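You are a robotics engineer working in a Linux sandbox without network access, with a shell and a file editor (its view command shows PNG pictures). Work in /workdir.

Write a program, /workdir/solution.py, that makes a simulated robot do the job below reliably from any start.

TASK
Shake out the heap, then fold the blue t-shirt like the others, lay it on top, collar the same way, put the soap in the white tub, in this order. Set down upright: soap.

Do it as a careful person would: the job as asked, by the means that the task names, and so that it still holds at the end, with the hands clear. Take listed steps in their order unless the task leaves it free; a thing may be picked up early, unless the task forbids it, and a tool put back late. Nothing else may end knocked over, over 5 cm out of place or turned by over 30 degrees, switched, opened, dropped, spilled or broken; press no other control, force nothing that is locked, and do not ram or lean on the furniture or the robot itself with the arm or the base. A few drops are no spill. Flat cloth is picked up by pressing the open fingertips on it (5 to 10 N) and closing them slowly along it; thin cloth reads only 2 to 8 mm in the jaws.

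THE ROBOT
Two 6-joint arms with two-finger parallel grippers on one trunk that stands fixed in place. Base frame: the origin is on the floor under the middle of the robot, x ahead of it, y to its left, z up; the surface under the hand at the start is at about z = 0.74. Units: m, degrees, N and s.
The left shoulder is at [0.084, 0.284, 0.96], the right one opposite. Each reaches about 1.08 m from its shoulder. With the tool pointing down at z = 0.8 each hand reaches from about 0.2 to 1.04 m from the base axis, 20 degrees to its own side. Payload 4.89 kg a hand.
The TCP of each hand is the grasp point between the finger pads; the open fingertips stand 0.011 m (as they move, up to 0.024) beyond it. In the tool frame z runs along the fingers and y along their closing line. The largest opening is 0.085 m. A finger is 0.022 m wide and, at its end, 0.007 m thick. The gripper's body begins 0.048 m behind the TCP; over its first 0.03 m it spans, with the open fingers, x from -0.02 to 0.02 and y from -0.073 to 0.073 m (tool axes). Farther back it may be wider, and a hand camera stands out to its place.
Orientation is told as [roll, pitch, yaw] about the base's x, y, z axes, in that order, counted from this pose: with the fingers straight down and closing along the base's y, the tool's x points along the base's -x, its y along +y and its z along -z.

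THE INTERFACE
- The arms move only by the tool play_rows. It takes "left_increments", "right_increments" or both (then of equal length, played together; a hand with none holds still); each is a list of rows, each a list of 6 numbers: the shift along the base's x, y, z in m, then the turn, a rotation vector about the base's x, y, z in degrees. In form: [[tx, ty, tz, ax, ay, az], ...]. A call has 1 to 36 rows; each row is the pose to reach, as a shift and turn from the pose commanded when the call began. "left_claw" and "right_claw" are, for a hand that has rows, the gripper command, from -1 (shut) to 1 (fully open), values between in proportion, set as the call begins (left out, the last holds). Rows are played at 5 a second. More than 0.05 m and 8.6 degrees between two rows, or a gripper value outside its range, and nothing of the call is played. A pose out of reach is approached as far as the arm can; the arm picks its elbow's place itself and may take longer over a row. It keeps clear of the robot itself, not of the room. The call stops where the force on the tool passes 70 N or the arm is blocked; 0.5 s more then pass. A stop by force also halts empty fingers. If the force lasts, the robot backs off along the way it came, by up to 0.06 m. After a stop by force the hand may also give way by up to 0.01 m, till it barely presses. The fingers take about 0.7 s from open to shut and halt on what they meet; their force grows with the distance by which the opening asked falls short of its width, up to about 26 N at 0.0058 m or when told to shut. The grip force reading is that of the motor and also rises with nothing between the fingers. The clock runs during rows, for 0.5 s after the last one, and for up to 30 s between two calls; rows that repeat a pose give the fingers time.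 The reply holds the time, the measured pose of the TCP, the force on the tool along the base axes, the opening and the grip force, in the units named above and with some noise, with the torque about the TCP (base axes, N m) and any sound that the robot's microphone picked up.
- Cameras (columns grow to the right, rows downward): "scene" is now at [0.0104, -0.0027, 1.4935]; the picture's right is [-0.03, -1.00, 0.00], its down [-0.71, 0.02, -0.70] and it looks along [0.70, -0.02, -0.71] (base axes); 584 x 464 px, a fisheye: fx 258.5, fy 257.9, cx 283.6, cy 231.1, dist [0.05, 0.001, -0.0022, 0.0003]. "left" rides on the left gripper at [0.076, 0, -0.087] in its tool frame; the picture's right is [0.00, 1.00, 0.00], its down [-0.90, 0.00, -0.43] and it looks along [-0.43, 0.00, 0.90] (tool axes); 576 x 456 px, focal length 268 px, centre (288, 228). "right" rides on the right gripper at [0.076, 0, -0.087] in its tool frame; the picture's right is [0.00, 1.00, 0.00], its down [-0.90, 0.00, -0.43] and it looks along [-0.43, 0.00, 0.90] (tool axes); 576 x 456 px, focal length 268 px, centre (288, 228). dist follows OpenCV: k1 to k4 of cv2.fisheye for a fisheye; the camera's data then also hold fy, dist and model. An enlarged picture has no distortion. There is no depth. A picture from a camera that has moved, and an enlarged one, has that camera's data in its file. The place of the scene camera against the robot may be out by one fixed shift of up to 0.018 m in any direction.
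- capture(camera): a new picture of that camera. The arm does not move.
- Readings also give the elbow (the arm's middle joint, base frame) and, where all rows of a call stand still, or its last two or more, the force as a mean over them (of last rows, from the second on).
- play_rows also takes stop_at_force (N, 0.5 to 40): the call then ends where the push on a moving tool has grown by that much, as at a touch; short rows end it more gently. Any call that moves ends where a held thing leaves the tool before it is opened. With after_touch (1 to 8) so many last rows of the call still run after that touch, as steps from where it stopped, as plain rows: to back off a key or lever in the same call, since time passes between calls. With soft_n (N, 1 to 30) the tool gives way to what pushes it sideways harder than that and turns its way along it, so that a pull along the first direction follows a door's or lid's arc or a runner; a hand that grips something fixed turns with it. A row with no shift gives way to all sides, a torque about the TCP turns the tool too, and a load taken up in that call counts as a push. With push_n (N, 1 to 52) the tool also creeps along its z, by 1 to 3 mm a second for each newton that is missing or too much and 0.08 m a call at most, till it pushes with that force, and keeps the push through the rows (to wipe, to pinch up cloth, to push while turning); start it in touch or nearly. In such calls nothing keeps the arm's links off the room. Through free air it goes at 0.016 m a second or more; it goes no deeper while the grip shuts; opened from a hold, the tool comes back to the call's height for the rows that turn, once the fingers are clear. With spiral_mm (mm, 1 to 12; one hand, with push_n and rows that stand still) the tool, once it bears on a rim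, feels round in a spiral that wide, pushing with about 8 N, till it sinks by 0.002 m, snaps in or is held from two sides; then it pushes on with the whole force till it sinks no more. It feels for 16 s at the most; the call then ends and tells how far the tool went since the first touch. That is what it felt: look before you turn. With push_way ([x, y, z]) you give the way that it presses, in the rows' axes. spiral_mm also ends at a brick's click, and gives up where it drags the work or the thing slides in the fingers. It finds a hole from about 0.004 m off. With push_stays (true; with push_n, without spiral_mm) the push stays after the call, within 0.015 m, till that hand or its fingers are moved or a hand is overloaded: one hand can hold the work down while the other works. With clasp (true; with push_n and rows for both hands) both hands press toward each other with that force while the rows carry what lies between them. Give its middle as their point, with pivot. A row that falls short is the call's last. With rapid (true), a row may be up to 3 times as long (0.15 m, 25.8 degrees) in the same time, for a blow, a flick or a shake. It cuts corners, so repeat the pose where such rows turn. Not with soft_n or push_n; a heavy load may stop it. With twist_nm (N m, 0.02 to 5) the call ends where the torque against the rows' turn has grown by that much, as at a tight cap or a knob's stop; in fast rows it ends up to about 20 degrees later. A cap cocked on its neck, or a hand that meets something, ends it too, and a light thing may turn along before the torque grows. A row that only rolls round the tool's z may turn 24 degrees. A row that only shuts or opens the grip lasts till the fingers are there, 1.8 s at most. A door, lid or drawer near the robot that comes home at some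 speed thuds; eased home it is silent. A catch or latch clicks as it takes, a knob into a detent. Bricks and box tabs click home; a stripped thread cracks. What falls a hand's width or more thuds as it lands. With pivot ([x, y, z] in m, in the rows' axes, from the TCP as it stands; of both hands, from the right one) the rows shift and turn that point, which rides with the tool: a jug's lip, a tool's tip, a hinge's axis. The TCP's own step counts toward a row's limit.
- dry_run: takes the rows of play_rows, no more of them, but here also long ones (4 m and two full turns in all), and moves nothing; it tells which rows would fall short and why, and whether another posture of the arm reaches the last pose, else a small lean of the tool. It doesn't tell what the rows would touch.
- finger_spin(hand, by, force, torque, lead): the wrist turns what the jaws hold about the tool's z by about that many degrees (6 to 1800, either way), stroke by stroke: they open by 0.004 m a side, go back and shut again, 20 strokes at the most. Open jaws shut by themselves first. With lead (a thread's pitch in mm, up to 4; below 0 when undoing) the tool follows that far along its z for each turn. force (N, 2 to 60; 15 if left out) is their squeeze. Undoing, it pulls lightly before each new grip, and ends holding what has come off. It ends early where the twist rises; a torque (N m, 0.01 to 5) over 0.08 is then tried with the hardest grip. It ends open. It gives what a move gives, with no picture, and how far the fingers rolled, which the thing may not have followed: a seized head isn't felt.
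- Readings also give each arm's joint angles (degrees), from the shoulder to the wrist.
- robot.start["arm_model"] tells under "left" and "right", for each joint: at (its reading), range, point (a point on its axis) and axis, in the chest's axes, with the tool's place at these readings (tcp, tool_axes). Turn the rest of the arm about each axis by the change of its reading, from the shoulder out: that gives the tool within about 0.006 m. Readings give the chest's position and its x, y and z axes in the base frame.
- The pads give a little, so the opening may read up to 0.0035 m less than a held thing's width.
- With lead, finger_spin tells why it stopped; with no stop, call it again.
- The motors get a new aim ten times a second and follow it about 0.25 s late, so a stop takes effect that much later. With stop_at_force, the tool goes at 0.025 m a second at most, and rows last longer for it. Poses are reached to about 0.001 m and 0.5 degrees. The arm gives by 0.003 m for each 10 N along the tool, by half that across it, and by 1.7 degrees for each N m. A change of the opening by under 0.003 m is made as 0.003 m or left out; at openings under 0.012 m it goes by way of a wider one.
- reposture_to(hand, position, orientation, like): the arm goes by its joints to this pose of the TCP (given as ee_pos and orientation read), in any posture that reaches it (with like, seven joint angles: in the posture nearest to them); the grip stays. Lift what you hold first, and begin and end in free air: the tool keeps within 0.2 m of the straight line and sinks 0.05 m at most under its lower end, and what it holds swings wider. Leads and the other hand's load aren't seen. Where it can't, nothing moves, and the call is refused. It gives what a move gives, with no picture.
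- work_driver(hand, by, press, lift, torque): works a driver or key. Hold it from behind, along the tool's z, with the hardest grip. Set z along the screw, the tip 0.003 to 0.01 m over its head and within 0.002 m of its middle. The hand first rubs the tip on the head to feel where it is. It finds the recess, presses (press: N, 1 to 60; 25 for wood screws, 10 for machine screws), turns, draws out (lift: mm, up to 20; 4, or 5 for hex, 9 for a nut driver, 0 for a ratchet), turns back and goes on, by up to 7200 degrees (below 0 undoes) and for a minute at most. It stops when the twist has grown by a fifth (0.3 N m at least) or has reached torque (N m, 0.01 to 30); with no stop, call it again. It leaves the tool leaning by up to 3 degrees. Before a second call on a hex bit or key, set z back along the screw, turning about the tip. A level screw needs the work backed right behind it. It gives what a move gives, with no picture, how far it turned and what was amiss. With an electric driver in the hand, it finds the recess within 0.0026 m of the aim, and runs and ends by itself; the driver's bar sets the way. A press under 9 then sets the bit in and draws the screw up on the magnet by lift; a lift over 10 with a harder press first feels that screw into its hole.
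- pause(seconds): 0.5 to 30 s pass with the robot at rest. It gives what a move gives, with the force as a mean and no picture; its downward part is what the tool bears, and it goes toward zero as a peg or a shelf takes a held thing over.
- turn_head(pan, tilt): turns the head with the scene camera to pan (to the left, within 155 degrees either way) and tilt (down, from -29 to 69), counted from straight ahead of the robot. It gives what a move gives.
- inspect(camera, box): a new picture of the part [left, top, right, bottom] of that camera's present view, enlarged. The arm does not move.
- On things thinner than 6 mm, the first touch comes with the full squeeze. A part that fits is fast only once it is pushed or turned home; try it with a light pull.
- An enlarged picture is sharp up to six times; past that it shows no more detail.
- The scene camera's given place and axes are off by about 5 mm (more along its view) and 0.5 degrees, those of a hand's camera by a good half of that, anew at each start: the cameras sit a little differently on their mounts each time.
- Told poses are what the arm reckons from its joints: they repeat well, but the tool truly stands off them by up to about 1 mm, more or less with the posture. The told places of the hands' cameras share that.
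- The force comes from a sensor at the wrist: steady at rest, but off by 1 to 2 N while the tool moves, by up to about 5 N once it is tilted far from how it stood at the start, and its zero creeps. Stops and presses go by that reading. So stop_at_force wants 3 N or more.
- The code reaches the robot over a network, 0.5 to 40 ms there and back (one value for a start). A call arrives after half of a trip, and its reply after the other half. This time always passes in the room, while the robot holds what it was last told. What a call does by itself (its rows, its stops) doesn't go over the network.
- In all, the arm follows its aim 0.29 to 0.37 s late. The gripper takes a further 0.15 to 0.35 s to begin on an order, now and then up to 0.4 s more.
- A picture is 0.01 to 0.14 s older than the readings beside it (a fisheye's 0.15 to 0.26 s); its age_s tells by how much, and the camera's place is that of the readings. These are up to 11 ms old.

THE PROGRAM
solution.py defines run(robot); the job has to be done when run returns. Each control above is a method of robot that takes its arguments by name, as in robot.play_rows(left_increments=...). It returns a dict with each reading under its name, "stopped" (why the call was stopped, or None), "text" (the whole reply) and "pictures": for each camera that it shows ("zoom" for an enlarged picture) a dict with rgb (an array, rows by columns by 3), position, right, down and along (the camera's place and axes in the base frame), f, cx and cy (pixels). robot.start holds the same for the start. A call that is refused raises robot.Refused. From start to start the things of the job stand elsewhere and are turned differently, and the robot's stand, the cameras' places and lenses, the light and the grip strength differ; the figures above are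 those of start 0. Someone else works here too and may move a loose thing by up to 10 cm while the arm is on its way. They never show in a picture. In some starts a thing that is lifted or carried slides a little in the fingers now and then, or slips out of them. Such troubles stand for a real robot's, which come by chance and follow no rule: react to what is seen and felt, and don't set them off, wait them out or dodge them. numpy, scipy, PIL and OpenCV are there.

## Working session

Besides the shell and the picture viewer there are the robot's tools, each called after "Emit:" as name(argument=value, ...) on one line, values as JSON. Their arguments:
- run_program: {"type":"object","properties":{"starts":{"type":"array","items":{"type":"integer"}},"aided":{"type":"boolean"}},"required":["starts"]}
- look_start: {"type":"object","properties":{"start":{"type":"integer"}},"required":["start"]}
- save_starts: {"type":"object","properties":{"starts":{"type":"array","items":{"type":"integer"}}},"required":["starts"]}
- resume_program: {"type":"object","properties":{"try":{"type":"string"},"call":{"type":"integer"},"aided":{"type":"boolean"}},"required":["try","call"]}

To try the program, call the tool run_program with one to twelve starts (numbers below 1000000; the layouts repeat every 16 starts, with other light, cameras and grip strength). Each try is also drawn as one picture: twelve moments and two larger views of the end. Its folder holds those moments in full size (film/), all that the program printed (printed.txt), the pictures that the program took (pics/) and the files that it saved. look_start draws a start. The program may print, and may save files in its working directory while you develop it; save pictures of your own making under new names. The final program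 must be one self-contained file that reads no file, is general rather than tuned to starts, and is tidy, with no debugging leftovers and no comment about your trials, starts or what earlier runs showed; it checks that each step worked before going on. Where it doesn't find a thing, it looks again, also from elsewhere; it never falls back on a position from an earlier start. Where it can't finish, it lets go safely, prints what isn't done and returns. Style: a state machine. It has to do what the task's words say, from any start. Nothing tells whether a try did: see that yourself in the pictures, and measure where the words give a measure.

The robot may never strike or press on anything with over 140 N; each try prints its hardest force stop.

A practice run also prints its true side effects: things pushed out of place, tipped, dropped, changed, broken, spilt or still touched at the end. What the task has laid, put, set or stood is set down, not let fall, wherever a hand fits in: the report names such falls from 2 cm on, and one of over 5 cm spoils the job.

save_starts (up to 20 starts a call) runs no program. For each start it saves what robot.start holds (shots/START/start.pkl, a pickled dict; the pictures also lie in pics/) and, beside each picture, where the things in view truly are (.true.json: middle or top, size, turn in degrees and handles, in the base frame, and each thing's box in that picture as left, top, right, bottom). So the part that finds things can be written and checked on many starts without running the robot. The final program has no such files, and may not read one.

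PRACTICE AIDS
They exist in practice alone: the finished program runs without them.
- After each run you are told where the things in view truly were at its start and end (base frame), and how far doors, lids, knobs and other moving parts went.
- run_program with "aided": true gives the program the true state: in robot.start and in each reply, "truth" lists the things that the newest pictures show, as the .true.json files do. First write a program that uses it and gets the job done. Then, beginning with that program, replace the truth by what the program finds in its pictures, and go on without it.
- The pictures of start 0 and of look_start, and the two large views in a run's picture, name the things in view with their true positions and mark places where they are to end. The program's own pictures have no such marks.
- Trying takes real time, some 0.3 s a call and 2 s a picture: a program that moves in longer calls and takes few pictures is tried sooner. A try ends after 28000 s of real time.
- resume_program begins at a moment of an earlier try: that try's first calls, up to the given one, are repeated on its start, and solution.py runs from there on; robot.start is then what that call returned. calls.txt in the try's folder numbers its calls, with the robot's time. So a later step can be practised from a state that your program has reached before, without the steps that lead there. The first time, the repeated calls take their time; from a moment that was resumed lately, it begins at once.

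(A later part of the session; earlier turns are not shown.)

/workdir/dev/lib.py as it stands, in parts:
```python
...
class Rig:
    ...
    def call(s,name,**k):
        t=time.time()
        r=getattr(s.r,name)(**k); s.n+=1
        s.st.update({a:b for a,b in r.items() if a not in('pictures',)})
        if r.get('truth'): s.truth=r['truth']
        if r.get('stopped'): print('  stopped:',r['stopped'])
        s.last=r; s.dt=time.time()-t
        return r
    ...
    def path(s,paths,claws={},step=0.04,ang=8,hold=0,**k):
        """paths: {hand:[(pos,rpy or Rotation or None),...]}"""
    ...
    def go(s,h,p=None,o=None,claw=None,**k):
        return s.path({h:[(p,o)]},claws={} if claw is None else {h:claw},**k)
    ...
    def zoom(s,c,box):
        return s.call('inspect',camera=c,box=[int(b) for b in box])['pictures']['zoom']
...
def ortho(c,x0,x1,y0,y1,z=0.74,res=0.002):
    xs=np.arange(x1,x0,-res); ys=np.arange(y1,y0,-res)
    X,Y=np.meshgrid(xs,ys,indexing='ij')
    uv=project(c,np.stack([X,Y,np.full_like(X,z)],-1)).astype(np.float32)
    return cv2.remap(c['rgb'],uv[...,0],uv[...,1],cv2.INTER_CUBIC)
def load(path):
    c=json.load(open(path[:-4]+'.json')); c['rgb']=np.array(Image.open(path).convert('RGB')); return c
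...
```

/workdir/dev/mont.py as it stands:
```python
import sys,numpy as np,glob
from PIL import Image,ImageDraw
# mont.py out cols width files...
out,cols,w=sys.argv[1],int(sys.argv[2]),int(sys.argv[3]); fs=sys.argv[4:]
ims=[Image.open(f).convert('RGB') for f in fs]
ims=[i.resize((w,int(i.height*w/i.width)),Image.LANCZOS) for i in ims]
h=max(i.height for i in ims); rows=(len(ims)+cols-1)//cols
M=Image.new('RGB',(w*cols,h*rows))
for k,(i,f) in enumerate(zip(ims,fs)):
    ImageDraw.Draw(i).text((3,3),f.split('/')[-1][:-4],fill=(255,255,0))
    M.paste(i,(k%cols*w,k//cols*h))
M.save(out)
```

```bash
cd /workdir; tail -qn1 runs/006_*/log.txt; python3 dev/mont.py dev/v/m.png 5 300 runs/006_start{8,1,6}/t?.png; cut -c1-230 runs/006_start8/log.txt | sed -n 1,30p
```

```text
end 587.3945317268372
end 914.6450128555298
end 534.2846372127533
end 705.7276699542999
end 635.4954268932343
end 940.2496027946472
E 0.35000000000000003 yc 0.05500000000000001
shut n 5 t 11.1 real 57.6 l: [0.5966, 0.0106, 0.826] [-0.1, 0.1, -89.9] F[-0.1, -0.1, 0.3] o0.0064 g9.2 r: [0.4996, -0.3648, 1.0501] [0.0, -0.1, 89.7] F[0.2, 1.0, -0.2] o0.0853 g0.1
 TRUTH ([[0.578, 0.126, 0.753], [0.617, 0.06, 0.748], [0.528, 0.039, 0.761], [0.491, 0.11, 0.746]], [0.546, -0.03, 0.758], 0.28)
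corner 3
 above n 9 t 25.2 real 6.1 l: [0.4996, 0.4747, 1.0504] [-0.1, 0.1, -89.8] F[0.2, -0.4, -0.3] o0.0557 g0.1 r: [0.5075, 0.1041, 0.7724] [0.0, 0.1, 0.4] F[0.5, 1.0, 0.3] o0.0603 g0.1
 pressed n 10 t 26.8 real 11.9 l: [0.4996, 0.4747, 1.0504] [-0.1, 0.1, -89.9] F[-0.2, -0.5, -0.2] o0.0557 g0.0 r: [0.5078, 0.1038, 0.7604] [-0.2, 0.0, 0.3] F[-0.8, 0.8, 6.5] o0.0609 g1.8
 shut n 11 t 28.0 real 7.4 l: [0.4996, 0.4746, 1.0505] [-0.1, 0.1, -89.9] F[-0.2, -0.5, -0.1] o0.0557 g0.1 r: [0.5089, 0.1036, 0.7634] [-0.7, -0.3, 0.3] F[0.5, -2.0, 9.7] o0.0452 g2.9
 shut n 12 t 30.2 real 16.2 l: [0.4996, 0.4747, 1.0504] [-0.1, 0.1, -89.9] F[-0.2, 0.0, -0.3] o0.0557 g0.1 r: [0.509, 0.1036, 0.7655] [-0.2, -0.3, 0.0] F[0.4, -1.3, 9.2] o0.0261 g1.9
 shut n 13 t 36.6 real 51.8 l: [0.4996, 0.4746, 1.0504] [-0.1, 0.1, -89.9] F[-0.3, -0.2, 0.0] o0.0557 g0.0 r: [0.5087, 0.1037, 0.766] [-0.1, -0.3, 0.4] F[0.9, -0.1, 7.6] o0.0049 g7.8
 TRUTH ([[0.533, 0.028, 0.758], [0.333, 0.126, 0.752], [0.391, 0.028, 0.758], [0.891, 0.075, 0.759]], [0.633, 0.075, 0.75], 0.45)
corner 1
 above n 19 t 51.3 real 4.4 l: [0.35, 0.1207, 0.7721] [0.0, 0.0, -0.1] F[-0.4, 0.2, 0.2] o0.0609 g0.1 r: [0.8521, 0.0532, 0.8166] [0.4, -0.3, 0.5] F[0.2, 0.8, -0.5] o0.056 g0.1
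 pressed n 20 t 52.9 real 12.6 l: [0.3502, 0.1212, 0.7611] [-0.1, -0.1, -0.2] F[-0.5, 0.0, 1.0] o0.0609 g0.2 r: [0.8521, 0.0532, 0.8166] [0.4, -0.3, 0.5] F[0.2, 1.0, -0.5] o0.056 g0.1
 shut n 21 t 54.1 real 7.4 l: [0.3506, 0.1202, 0.7634] [-0.5, -0.3, -0.2] F[-0.1, -1.7, 6.4] o0.0444 g1.7 r: [0.852, 0.0532, 0.8167] [0.4, -0.3, 0.5] F[0.0, 1.2, -0.4] o0.056 g0.2
 shut n 22 t 56.4 real 15.5 l: [0.3511, 0.12, 0.7656] [-0.4, -0.5, -0.3] F[0.3, -2.2, 9.5] o0.0249 g2.0 r: [0.852, 0.0531, 0.8167] [0.4, -0.3, 0.5] F[0.3, 1.3, -0.3] o0.056 g0.0
 shut n 23 t 62.8 real 41.0 l: [0.3508, 0.1206, 0.7661] [-0.2, -0.5, -0.4] F[0.9, -1.7, 7.1] o0.0061 g5.4 r: [0.8521, 0.0532, 0.8166] [0.4, -0.3, 0.5] F[0.2, 1.1, -0.6] o0.056 g0.0
 TRUTH ([[0.539, 0.099, 0.785], [0.47, 0.23, 0.935], [0.433, 0.175, 0.832], [0.865, 0.028, 0.758]], [0.626, 0.116, 0.75], 0.35)
 above n 27 t 69.4 real 21.7 l: [0.4692, 0.2259, 0.9369] [0.4, 0.4, -89.5] F[-0.2, -0.5, -0.4] o0.0029 g23.8 r: [0.8478, 0.0331, 0.7729] [-0.1, -0.3, 89.8] F[0.0, 1.4, -0.4] o0.06 g0.1
 pressed n 28 t 71.0 real 11.5 l: [0.469, 0.2259, 0.937] [0.4, 0.4, -89.5] F[0.1, -0.5, -0.7] o0.0029 g23.9 r: [0.8476, 0.0333, 0.7629] [0.0, -0.2, 89.8] F[0.3, 1.0, 5.5] o0.0603 g1.4
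 shut n 29 t 72.5 real 9.0 l: [0.4689, 0.2258, 0.9371] [0.4, 0.4, -89.5] F[-0.1, -0.5, -0.4] o0.0029 g23.7 r: [0.8469, 0.0335, 0.7658] [0.3, -0.1, 89.7] F[-2.5, 0.8, 8.2] o0.0441 g2.5
 shut n 30 t 74.1 real 10.7 l: [0.4689, 0.2259, 0.9371] [0.4, 0.4, -89.5] F[-0.1, -0.6, -0.7] o0.0029 g23.2 r: [0.8472, 0.0337, 0.7675] [0.4, -0.1, 89.6] F[-1.9, 1.9, 7.1] o0.0275 g2.0
 shut n 31 t 77.1 real 25.1 l: [0.4689, 0.2258, 0.9371] [0.4, 0.4, -89.5] F[-0.1, -0.7, -0.8] o0.0029 g23.9 r: [0.8477, 0.0339, 0.7675] [-0.1, 0.0, 89.7] F[-1.2, 0.5, 7.5] o0.0043 g24.2
spread n 33 t 80.1 real 24.4 l: [0.5506, 0.2746, 1.1597] [0.0, 0.3, -90.0] F[-0.4, -0.5, -0.7] o0.0029 g23.6 r: [0.5499, -0.1656, 1.1564] [-0.1, -0.4, 90.1] F[0.1, 1.2, -0.9] o0.0043 g23.4
shaken n 34 t 82.9 real 16.2 l: [0.55, 0.276, 1.1605] [-0.1, -0.3, -90.3] F[-0.2, -0.3, -0.4] o0.0029 g23.9 r: [0.55, -0.1647, 1.1607] [0.1, 0.2, 90.1] F[0.8, 1.7, -0.2] o0.0043 g23.7
 TRUTH ([[0.508, 0.106, 1.003], [0.55, 0.28, 1.158], [0.486, 0.18, 0.948], [0.55, -0.166, 1.162]], [0.547, 0.026, 1.036], 0.22)
laid n 36 t 87.8 real 30.9 l: [0.7097, 0.2745, 0.7747] [0.2, 0.1, -89.8] F[-1.0, -0.5, -0.1] o0.0029 g23.9 r: [0.71, -0.1656, 0.775] [0.1, 0.2, 90.1] F[-0.3, 1.1, 0.0] o0.0043 g23.8
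 TRUTH ([[0.595, 0.113, 0.75], [0.726, 0.282, 0.747], [0.363, 0.146, 0.748], [0.734, -0.193, 0.759]], [0.482, -0.11, 0.742], 0.57)
 above n 39 t 95.2 real 7.6 l: [0.7173, 0.2663, 0.7727] [-0.4, 0.3, -90.3] F[0.1, -0.4, 0.3] o0.06 g0.0 r: [0.5928, 0.0949, 0.7733] [0.1, 0.1, 90.0] F[0.7, 0.7, 0.4] o0.06 g0.0
 pressed n 40 t 96.8 real 9.3 l: [0.7169, 0.2663, 0.7606] [-0.6, 0.2, -90.3] F[-0.3, -0.2, 4.2] o0.0603 g1.1 r: [0.5938, 0.0948, 0.7662] [-0.3, 0.1, 90.0] F[-0.2, 1.0, 4.6] o0.0609 g1.1
 shut n 41 t 98.2 real 10.2 l: [0.7167, 0.2662, 0.763] [-0.9, 0.1, -90.2] F[-2.7, -1.8, 8.8] o0.0452 g2.8 r: [0.5946, 0.0952, 0.7686] [-0.6, 0.0, 90.0] F[3.0, 0.7, 7.6] o0.0447 g2.6
```

View /workdir/dev/v/m.png

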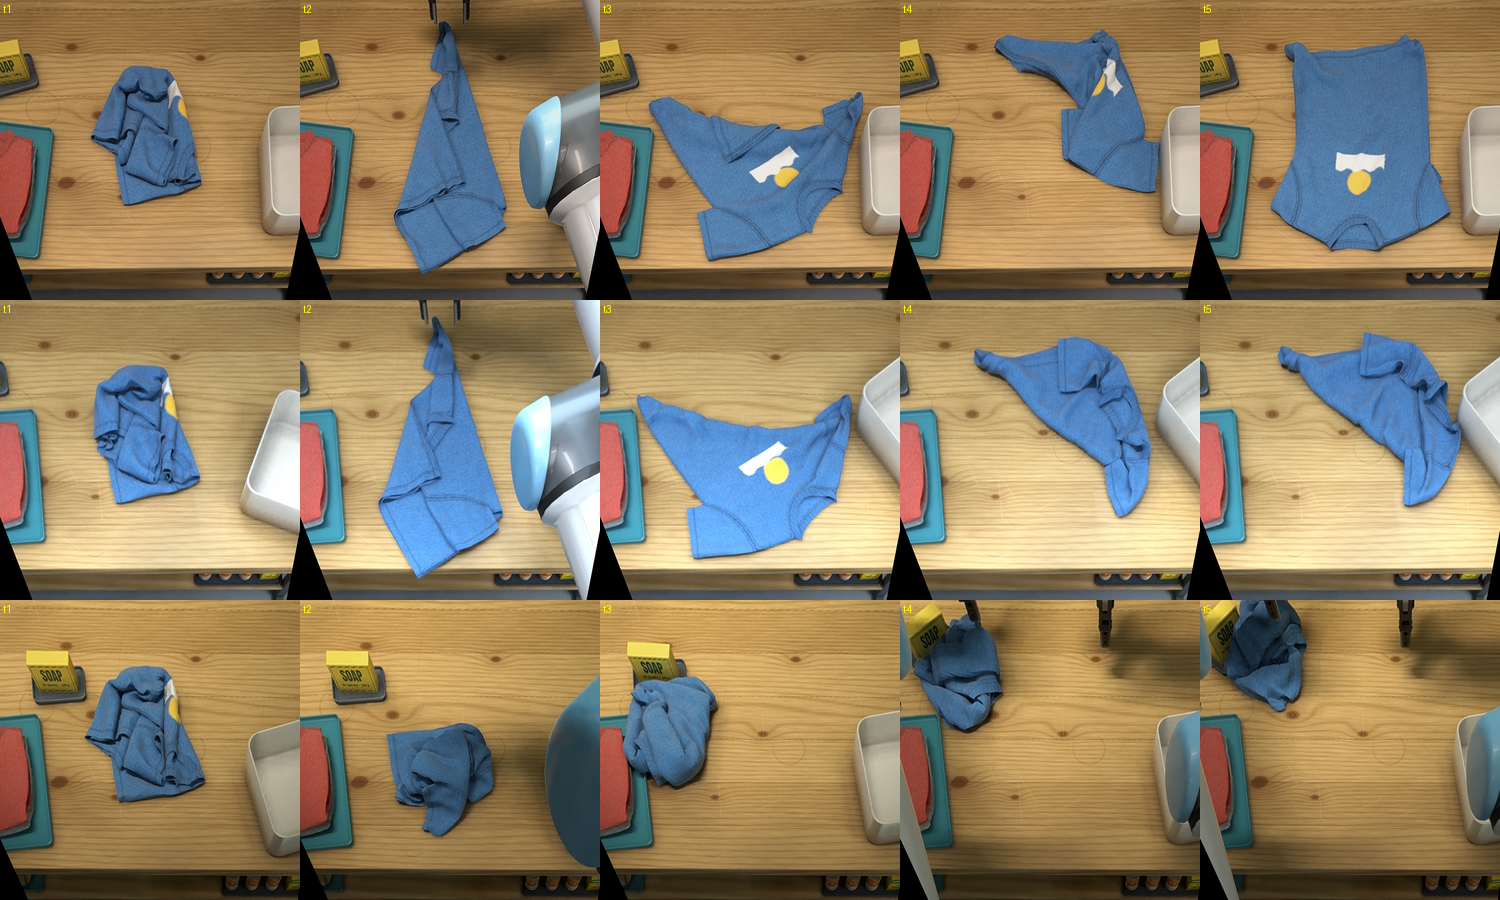

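```bash
cd /workdir; python3 dev/mont.py dev/v/m.png 3 500 runs/006_start8/t{2,3,5}.png runs/006_start{0,7,10}/t2.png;  for s in 0 7 10 1; do echo == $s; grep -E "shut|TRUTH" runs/006_start$s/log.txt | sed -E 's/ l: \[[^]]*\] \[[^]]*\] F\[[^]]*\]//; s/ r: \[[^]]*\] \[[^]]*\] F\[[^]]*\]//' | cut -c1-150 | head -9; done; grep -B1 -A3 stopped runs/006_start*/log.txt | cut -c1-200 | grep stopped
```

```text
== 0
shut n 5 t 11.3 real 51.4 o0.0059 g14.0 o0.0851 g0.0
 TRUTH ([[0.552, 0.106, 0.754], [0.617, 0.153, 0.749], [0.524, 0.161, 0.747], [0.482, 0.123, 0.749]], [0.543, 0.232, 0.744], 0.27)
 shut n 11 t 31.1 real 30.2 o0.0555 g0.1 o0.0041 g25.8
 TRUTH ([[0.514, 0.183, 0.741], [0.568, 0.112, 0.741], [0.523, 0.154, 0.741], [0.371, 0.118, 0.741]], [0.549, 0.198, 0.764], 0.19)
 shut n 19 t 45.0 real 21.6 o0.0041 g25.6 o0.0559 g0.1
 TRUTH ([[0.513, 0.184, 0.742], [0.568, 0.112, 0.741], [0.522, 0.154, 0.741], [0.469, 0.335, 0.923]], [0.553, 0.199, 0.752], 0.2)
 shut n 25 t 54.1 real 14.5 o0.0041 g26.0 o0.0 g21.2
 TRUTH ([[0.584, 0.403, 0.802], [0.528, 0.27, 0.741], [0.522, 0.328, 0.741], [0.549, 0.385, 1.145]], [0.595, 0.379, 0.9], 0.11)
 TRUTH ([[0.516, 0.372, 0.749], [0.718, 0.242, 0.742], [0.736, 0.297, 0.741], [0.722, 0.39, 0.762]], [0.517, 0.331, 0.751], 0.26)
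== 7
shut n 5 t 10.7 real 27.9 o0.0053 g26.4 o0.0851 g0.0
 TRUTH ([[0.549, 0.133, 0.75], [0.614, 0.171, 0.75], [0.525, 0.18, 0.747], [0.48, 0.154, 0.748]], [0.543, 0.257, 0.746], 0.27)
 shut n 11 t 29.4 real 26.0 o0.0551 g0.1 o0.003 g26.9
 TRUTH ([[0.486, 0.142, 0.742], [0.585, 0.126, 0.743], [0.514, 0.17, 0.741], [0.414, 0.126, 0.741]], [0.496, 0.181, 0.748], 0.21)
 shut n 19 t 46.6 real 53.3 o0.0042 g7.8 o0.0555 g0.0
 TRUTH ([[0.48, 0.144, 0.742], [0.584, 0.126, 0.744], [0.513, 0.172, 0.743], [0.474, 0.391, 0.859]], [0.481, 0.238, 0.762], 0.21)
 shut n 25 t 55.4 real 12.5 o0.0034 g6.7 o0.0 g19.4
 TRUTH ([[0.464, 0.406, 0.754], [0.546, 0.308, 0.741], [0.561, 0.392, 0.741], [0.553, 0.447, 1.085]], [0.524, 0.438, 0.969], 0.12)
 TRUTH ([[0.642, 0.405, 0.742], [0.774, 0.294, 0.741], [0.752, 0.399, 0.759], [0.684, 0.441, 0.766]], [0.573, 0.423, 0.763], 0.2)
== 10
shut n 5 t 8.5 real 27.3 o0.0064 g23.3 o0.0852 g0.0
 TRUTH ([[0.598, 0.09, 0.752], [0.664, 0.125, 0.749], [0.573, 0.133, 0.747], [0.536, 0.101, 0.748]], [0.594, 0.211, 0.744], 0.27)
 shut n 11 t 26.2 real 8.1 o0.0553 g0.0 o0.0289 g1.8
 shut n 12 t 28.7 real 19.4 o0.0553 g0.1 o0.004 g34.1
 TRUTH ([[0.549, 0.138, 0.741], [0.614, 0.091, 0.741], [0.567, 0.124, 0.741], [0.451, 0.078, 0.744]], [0.589, 0.165, 0.754], 0.18)
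 shut n 20 t 41.2 real 9.1 o0.0289 g1.3 o0.0556 g0.1
 shut n 21 t 43.9 real 19.9 o0.0048 g34.8 o0.0556 g0.2
 TRUTH ([[0.547, 0.139, 0.741], [0.614, 0.091, 0.741], [0.567, 0.124, 0.741], [0.519, 0.312, 0.928]], [0.573, 0.177, 0.744], 0.19)
 shut n 27 t 52.3 real 8.6 o0.0044 g34.7 o0.0289 g0.5
== 1
shut n 5 t 8.9 real 27.7 o0.0052 g29.1 o0.0853 g0.0
 TRUTH ([[0.569, 0.121, 0.745], [0.62, 0.058, 0.753], [0.536, 0.051, 0.764], [0.494, 0.116, 0.747]], [0.545, 0.001, 0.775], 0.28)
 shut n 11 t 26.2 real 11.7 o0.0552 g0.0 o0.0344 g0.7
 shut n 12 t 27.4 real 9.1 o0.0552 g0.1 o0.0224 g1.3
 shut n 13 t 30.7 real 29.0 o0.0552 g0.1 o0.0041 g28.9
 TRUTH ([[0.543, 0.08, 0.757], [0.327, 0.126, 0.743], [0.385, 0.037, 0.76], [0.882, 0.077, 0.774]], [0.624, 0.077, 0.75], 0.49)
 shut n 21 t 49.5 real 15.9 o0.034 g1.1 o0.0552 g0.1
 shut n 22 t 51.2 real 11.0 o0.0224 g1.3 o0.0552 g0.1
 shut n 23 t 53.9 real 18.5 o0.0024 g28.6 o0.0552 g0.1
```

View /workdir/dev/v/m.png

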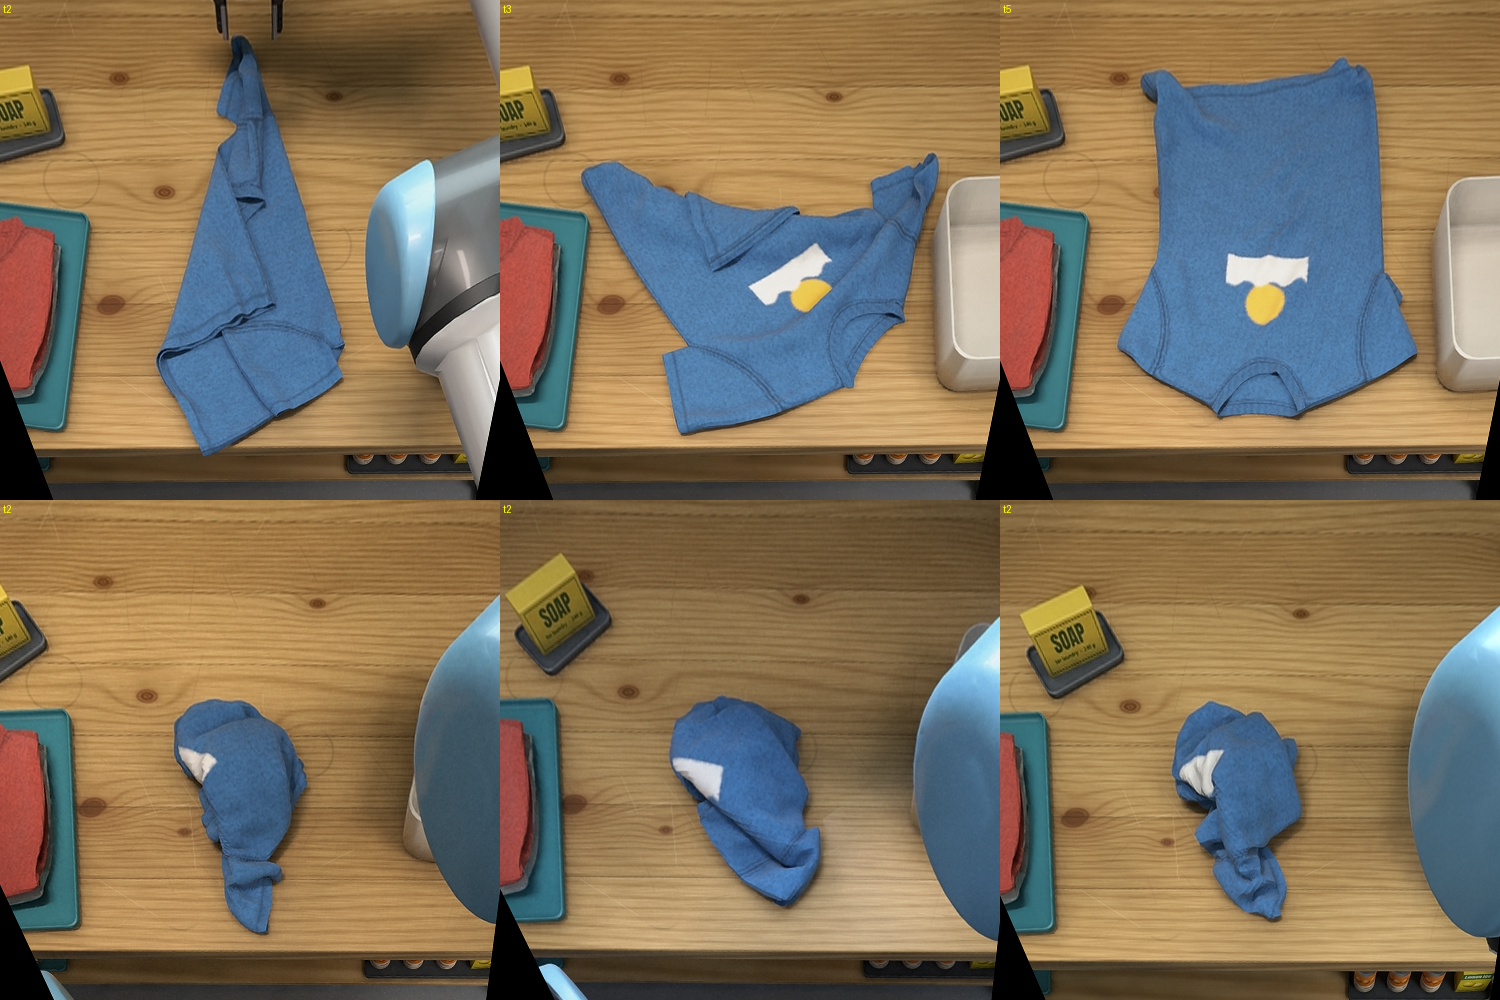

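```bash
cd /workdir; sed -n 5,12p runs/006_start0/log.txt | cut -c1-220; sed -n 1,22p runs/006_start0/calls.txt | tr '\n' ';'; echo; sed -n 1,22p runs/006_start8/calls.txt | tr '\n' ';'; ls runs/006_start0/film runs/006_start7/film  runs/006_start10/film| tr '\n' ' '; python3 dev/mont.py dev/v/m.png 3 500 runs/006_start0/film/03* runs/006_start7/film/03* runs/006_start10/film/04* $(ls runs/006_start{0,7,8}/pics/01[2-6]_right.png)
```

```text
 above n 9 t 25.7 real 5.8 l: [0.4997, 0.5636, 1.05] [0.0, -0.1, -89.9] F[0.0, -0.7, -0.1] o0.0555 g0.1 r: [0.4993, 0.125, 0.7746] [0.2, -0.1, 0.1] F[-0.4, -0.1, 0.2] o0.0451 g0.0
 pressed n 10 t 27.4 real 11.3 l: [0.4995, 0.5635, 1.0502] [0.0, 0.0, -89.9] F[0.2, -0.2, 0.1] o0.0555 g0.0 r: [0.5007, 0.1256, 0.7647] [0.2, -0.3, 0.1] F[-1.7, -1.4, 7.9] o0.0455 g1.2
 shut n 11 t 31.1 real 30.2 l: [0.4996, 0.5636, 1.0501] [0.0, 0.0, -89.9] F[0.2, -0.6, -0.3] o0.0555 g0.1 r: [0.5013, 0.1258, 0.7674] [0.2, -0.4, -0.1] F[0.3, 1.1, 7.6] o0.0041 g25.8
 TRUTH ([[0.514, 0.183, 0.741], [0.568, 0.112, 0.741], [0.523, 0.154, 0.741], [0.371, 0.118, 0.741]], [0.549, 0.198, 0.764], 0.19)
corner 3
 above n 17 t 40.6 real 7.4 l: [0.3887, 0.1203, 0.7754] [-0.1, 0.0, -0.2] F[-0.3, -0.4, -0.1] o0.0448 g0.0 r: [0.5594, 0.1397, 1.2337] [0.4, -0.6, -0.2] F[-0.3, -0.3, -0.8] o0.0559 g0.1
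 pressed n 18 t 42.3 real 10.3 l: [0.3889, 0.1205, 0.7646] [-0.1, -0.1, -0.2] F[0.0, 0.1, 2.1] o0.0448 g0.1 r: [0.5594, 0.1396, 1.2337] [0.4, -0.6, -0.2] F[-0.4, -0.3, -0.1] o0.0559 g0.0
 shut n 19 t 45.0 real 21.6 l: [0.3895, 0.121, 0.7666] [0.2, -0.3, -0.2] F[-1.0, 0.8, 6.4] o0.0041 g25.6 r: [0.5593, 0.1396, 1.2337] [0.4, -0.6, -0.2] F[-0.3, -0.1, -0.5] o0.0559 g0.1
1 1.1 s turn_head;2 1.1 s capture;3 4.2 s play_rows;4 5.6 s play_rows;5 11.3 s play_rows;6 17.8 s play_rows;7 21.9 s play_rows;8 21.9 s inspect;9 25.7 s play_rows;10 27.4 s play_rows;11 31.1 s play_rows;12 31.1 s capture;13 34.0 s play_rows;14 34.9 s play_rows;15 36.8 s play_rows;16 36.9 s inspect;17 40.6 s play_rows;18 42.3 s play_rows;19 45.0 s play_rows;20 45.0 s capture;21 48.1 s play_rows;22 48.1 s inspect;
1 1.2 s turn_head;2 1.2 s capture;3 4.2 s play_rows;4 5.4 s play_rows;5 11.1 s play_rows;6 17.5 s play_rows;7 21.5 s play_rows;8 21.5 s inspect;9 25.2 s play_rows;10 26.8 s play_rows;11 28.0 s play_rows;12 30.2 s play_rows;13 36.6 s play_rows;14 36.7 s capture;15 44.5 s play_rows;16 45.7 s play_rows;17 47.6 s play_rows;18 47.7 s inspect;19 51.3 s play_rows;20 52.9 s play_rows;21 54.1 s play_rows;22 56.4 s play_rows;runs/006_start0/film: 00_0s.png 01_11s.png 02_18s.png 03_31s.png 04_42s.png 05_48s.png 06_59s.png 07_68s.png 08_79s.png 09_94s.png 10_102s.png 11_114s.png  runs/006_start10/film: 00_0s.png 01_1s.png 02_15s.png 03_23s.png 04_29s.png 05_40s.png 06_47s.png 07_60s.png 08_69s.png 09_74s.png 10_89s.png 11_94s.png  runs/006_start7/film: 00_0s.png 01_7s.png 02_17s.png 03_32s.png 04_38s.png 05_53s.png 06_60s.png 07_78s.png 08_88s.png 09_102s.png 10_109s.png 11_120s.png ls: cannot access 'runs/006_start8/pics/01[2-6]_right.png': No such file or directory
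```

View /workdir/dev/v/m.png

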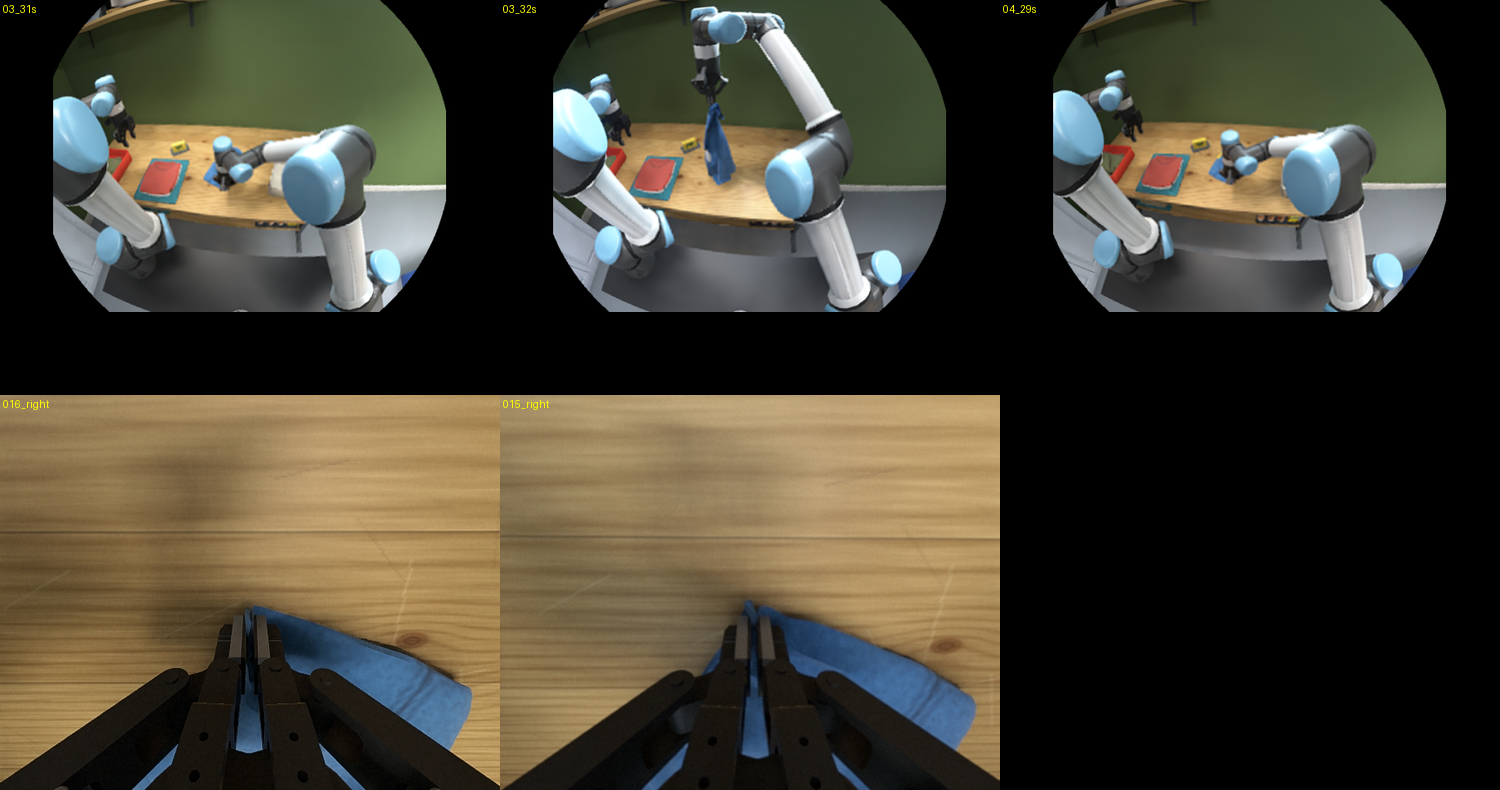

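```bash
cd /workdir; cat > solution.py <<'EOF'
import sys; sys.path.insert(0,'/workdir/dev')
from lib import *
def run(robot):
    t0=time.time(); print('begin',t0,os.getcwd(), sorted(robot.start)[:3]); g=Rig(robot)
    r=g.go('right',[0.6,0.14,1.35],step=0.05); print([l for l in r['text'].split('\n') if not l.startswith(('left_','right_','chest'))], [k for k in r if not k.startswith(('left_','right_'))])
    r=g.call('dry_run',right_increments=[[0,0,0.2,0,0,0]]); print(r)
    print('end',time.time())
EOF
```

```text
(no output)
```

Emit:
resume_program(try="006_start8", call=2)

```text
start 8: the program ran to its end; ended at 4 s after 2 calls; force stops 0; side effects: none; picture: runs/007_start8/film.png
truly, at the start (base frame, m): blue t-shirt middle [0.597, 0.01, 0.775], its own corners (two of the hem, then the upper outer ends) [[0.678, 0.005, 0.742], [0.602, -0.013, 0.741], [0.58, 0.108, 0.741], [0.658, -0.063, 0.743]], the middle of its top edge [0.506, 0.063, 0.741], 17% lying open; soap middle [0.788, 0.378, 0.772], turned 100.0 degrees; wash tub top [0.539, -0.346, 0.744], turned -88.0 degrees; white tub middle [0.539, -0.346, 0.777], turned -88.0 degrees; folded red t-shirt middle [0.528, 0.426, 0.775], turned -97.0 degrees; folded white t-shirt middle [0.534, 0.421, 0.754], turned -98.0 degrees; t-shirt tray middle [0.532, 0.426, 0.746], turned -98.0 degrees; small dish middle [0.788, 0.378, 0.745], turned 105.0 degrees
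truly, at the end (base frame, m): blue t-shirt middle [0.597, 0.01, 0.775], its own corners (two of the hem, then the upper outer ends) [[0.678, 0.005, 0.742], [0.602, -0.013, 0.741], [0.58, 0.108, 0.741], [0.658, -0.063, 0.743]], the middle of its top edge [0.506, 0.063, 0.741], 17% lying open; soap middle [0.788, 0.378, 0.772], turned 100.0 degrees; wash tub top [0.539, -0.346, 0.744], turned -88.0 degrees; folded red t-shirt middle [0.528, 0.426, 0.775], turned -97.0 degrees; folded white t-shirt middle [0.534, 0.421, 0.754], turned -98.0 degrees; t-shirt tray middle [0.532, 0.426, 0.746], turned -98.0 degrees; small dish middle [0.788, 0.378, 0.745], turned 105.0 degrees
begin 1798251436.3879163 /workdir/runs/007_start8 ['arm_model', 'chest axes', 'chest position']
['time_s: 3.7', 'right hand out of reach, approached as far as the arm can: row 8 (row 8: joint 3 at its end (1 is at the shoulder); short by 0.017 m and 0.0 degrees)', "right joints allow a turn about the tool's z of: [140.0, -200.0]", 'head pan, tilt: [5.0, 45.0]'] ['stopped', 'text', 'time_s', 'right hand out of reach, approached as far as the arm can', "right joints allow a turn about the tool's z of", 'chest position', 'chest axes', 'head pan, tilt', 'pictures']
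{'stopped': None, 'text': 'right hand would fall short: row 1 (row 1: joint 3 at its end (1 is at the shoulder); short by 0.198 m and 0.0 degrees; no clear posture reaches the last pose from here)', 'right hand would fall short': 'row 1 (row 1: joint 3 at its end (1 is at the shoulder); short by 0.198 m and 0.0 degrees; no clear posture reaches the last pose from here)', 'pictures': {}}
end 1798251437.7343545
```

Emit:
resume_program(try="006_start0", call=3)

```text
start 0: the program ran to its end; ended at 7 s after 2 calls; force stops 0; side effects: none; picture: runs/008_start0/film.png
truly, at the start (base frame, m): blue t-shirt middle [0.615, 0.13, 0.775], its own corners (two of the hem, then the upper outer ends) [[0.534, 0.135, 0.742], [0.61, 0.153, 0.741], [0.632, 0.032, 0.741], [0.554, 0.203, 0.743]], the middle of its top edge [0.706, 0.077, 0.741], 17% lying open; soap middle [0.763, 0.48, 0.772], turned 121.0 degrees; wash tub top [0.56, -0.245, 0.744], turned -102.0 degrees; folded red t-shirt middle [0.514, 0.503, 0.775], turned -87.0 degrees; white tub middle [0.56, -0.245, 0.777], turned -102.0 degrees; small dish middle [0.763, 0.48, 0.745], turned 126.0 degrees; folded white t-shirt middle [0.524, 0.507, 0.754], turned -88.0 degrees; t-shirt tray middle [0.518, 0.504, 0.746], turned -88.0 degrees
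truly, at the end (base frame, m): blue t-shirt middle [0.615, 0.13, 0.775], its own corners (two of the hem, then the upper outer ends) [[0.534, 0.135, 0.742], [0.61, 0.153, 0.741], [0.632, 0.032, 0.741], [0.554, 0.203, 0.743]], the middle of its top edge [0.706, 0.077, 0.741], 17% lying open; soap middle [0.763, 0.48, 0.772], turned 121.0 degrees; white tub middle [0.56, -0.245, 0.777], turned -102.0 degrees; folded red t-shirt middle [0.514, 0.503, 0.775], turned -87.0 degrees; small dish middle [0.763, 0.48, 0.745], turned 126.0 degrees; folded white t-shirt middle [0.524, 0.507, 0.754], turned -88.0 degrees; t-shirt tray middle [0.518, 0.504, 0.746], turned -88.0 degrees
begin 1798251467.7113621 /workdir/runs/008_start0 ['arm_model', 'chest axes', 'chest position']
['time_s: 7.0', 'right hand out of reach, approached as far as the arm can: row 9 (row 9: joint 3 at its end (1 is at the shoulder); short by 0.017 m and 0.0 degrees)', "right joints allow a turn about the tool's z of: [230.0, -110.0]", 'head pan, tilt: [4.9, 45.0]'] ['stopped', 'text', 'time_s', 'right hand out of reach, approached as far as the arm can', "right joints allow a turn about the tool's z of", 'chest position', 'chest axes', 'head pan, tilt', 'pictures']
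{'stopped': None, 'text': 'right hand would fall short: row 1 (row 1: joint 3 at its end (1 is at the shoulder); short by 0.198 m and 0.0 degrees; no clear posture reaches the last pose from here)', 'right hand would fall short': 'row 1 (row 1: joint 3 at its end (1 is at the shoulder); short by 0.198 m and 0.0 degrees; no clear posture reaches the last pose from here)', 'pictures': {}}
end 1798251469.58838
```

```bash
cd /workdir/dev; cat > cal_test.py <<'EOF'
from lib import *
import glob
def grain(o):
    g=np.log(cv2.cvtColor(o,cv2.COLOR_RGB2GRAY).astype(np.float32)+8)
    return cv2.GaussianBlur(g,(0,0),1.2)-cv2.GaussianBlur(g,(0,0),7)
def wood(o):
    a=cv2.GaussianBlur(o,(0,0),1.5).astype(np.float32)+1; r,g,b=a[...,0],a[...,1],a[...,2]
    return (r>1.2*b)&(r>1.02*g)&(r<1.9*g)&(g>1.03*b)&(r>60)
for d in sorted(glob.glob('/workdir/runs/006_*')):
    zs=sorted(glob.glob(d+'/pics/*zoom.png')); cz=load(zs[0])
    for h in ('left','right'):
        ch=load(d+f'/pics/000_{h}.png'); res=0.002
        box=(0.35,1.0,-0.3,0.5)
        A=ortho(cz,*box,res=res); B=ortho(ch,*box,res=res)
        ma=cv2.erode(wood(A).astype(np.uint8),np.ones((15,15))); mb=cv2.erode(wood(B).astype(np.uint8),np.ones((15,15)))
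        a=grain(A)*ma; b=grain(B)*mb
        m=20; out=[]
        if mb[m:-m,m:-m].sum()<3000: continue
        bb=b[m:-m,m:-m]; mm=mb[m:-m,m:-m].astype(np.float32)
        num=cv2.matchTemplate(a,bb,cv2.TM_CCORR); den=np.sqrt(cv2.matchTemplate(a*a,mm,cv2.TM_CCORR)*cv2.matchTemplate(ma.astype(np.float32),bb*bb,cv2.TM_CCORR))+1e-6
        s=num/den; i,j=np.unravel_index(s.argmax(),s.shape)
        print(d[-7:],h,'n',(ma&mb).sum(),'ncc %.2f'%s.max(),'shift',(i-m)*res,(j-m)*res,'row',np.round(s[i,max(j-6,0):j+7:2],2))
EOF
python3 cal_test.py
```

```text
_start0 left n 34810 ncc 0.50 shift -0.01 -0.01 row [0.38 0.45 0.49 0.5  0.48 0.42 0.35]
_start0 right n 50915 ncc 0.47 shift -0.008 -0.014 row [0.35 0.4  0.45 0.47 0.45 0.41 0.36]
_start1 left n 37897 ncc 0.36 shift -0.024 -0.016 row [0.28 0.32 0.35 0.36 0.35 0.32 0.27]
_start1 right n 29354 ncc 0.39 shift -0.022 -0.04 row [0.39 0.39 0.39 0.39]
start10 left n 28329 ncc 0.33 shift 0.006 -0.014 row [0.22 0.28 0.32 0.33 0.3  0.26 0.21]
start10 right n 31940 ncc 0.56 shift 0.008 -0.008 row [0.53 0.55 0.56 0.56 0.56 0.55 0.54]
_start6 left n 15493 ncc 0.68 shift -0.01 -0.012 row [0.6  0.63 0.66 0.68 0.66 0.63 0.59]
_start6 right n 51039 ncc 0.31 shift -0.024 -0.01 row [0.2  0.25 0.29 0.31 0.29 0.26 0.22]
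_start7 left n 8635 ncc 0.37 shift -0.016 -0.02 row [0.26 0.31 0.36 0.37 0.36 0.31 0.23]
_start7 right n 37289 ncc 0.25 shift -0.01 0.012 row [0.24 0.25 0.25 0.25 0.25 0.24 0.23]
_start8 left n 56435 ncc 0.27 shift -0.022 -0.002 row [0.2  0.23 0.26 0.27 0.26 0.24 0.2 ]
_start8 right n 40907 ncc 0.53 shift -0.016 0.0 row [0.34 0.43 0.5  0.53 0.51 0.43 0.32]
```

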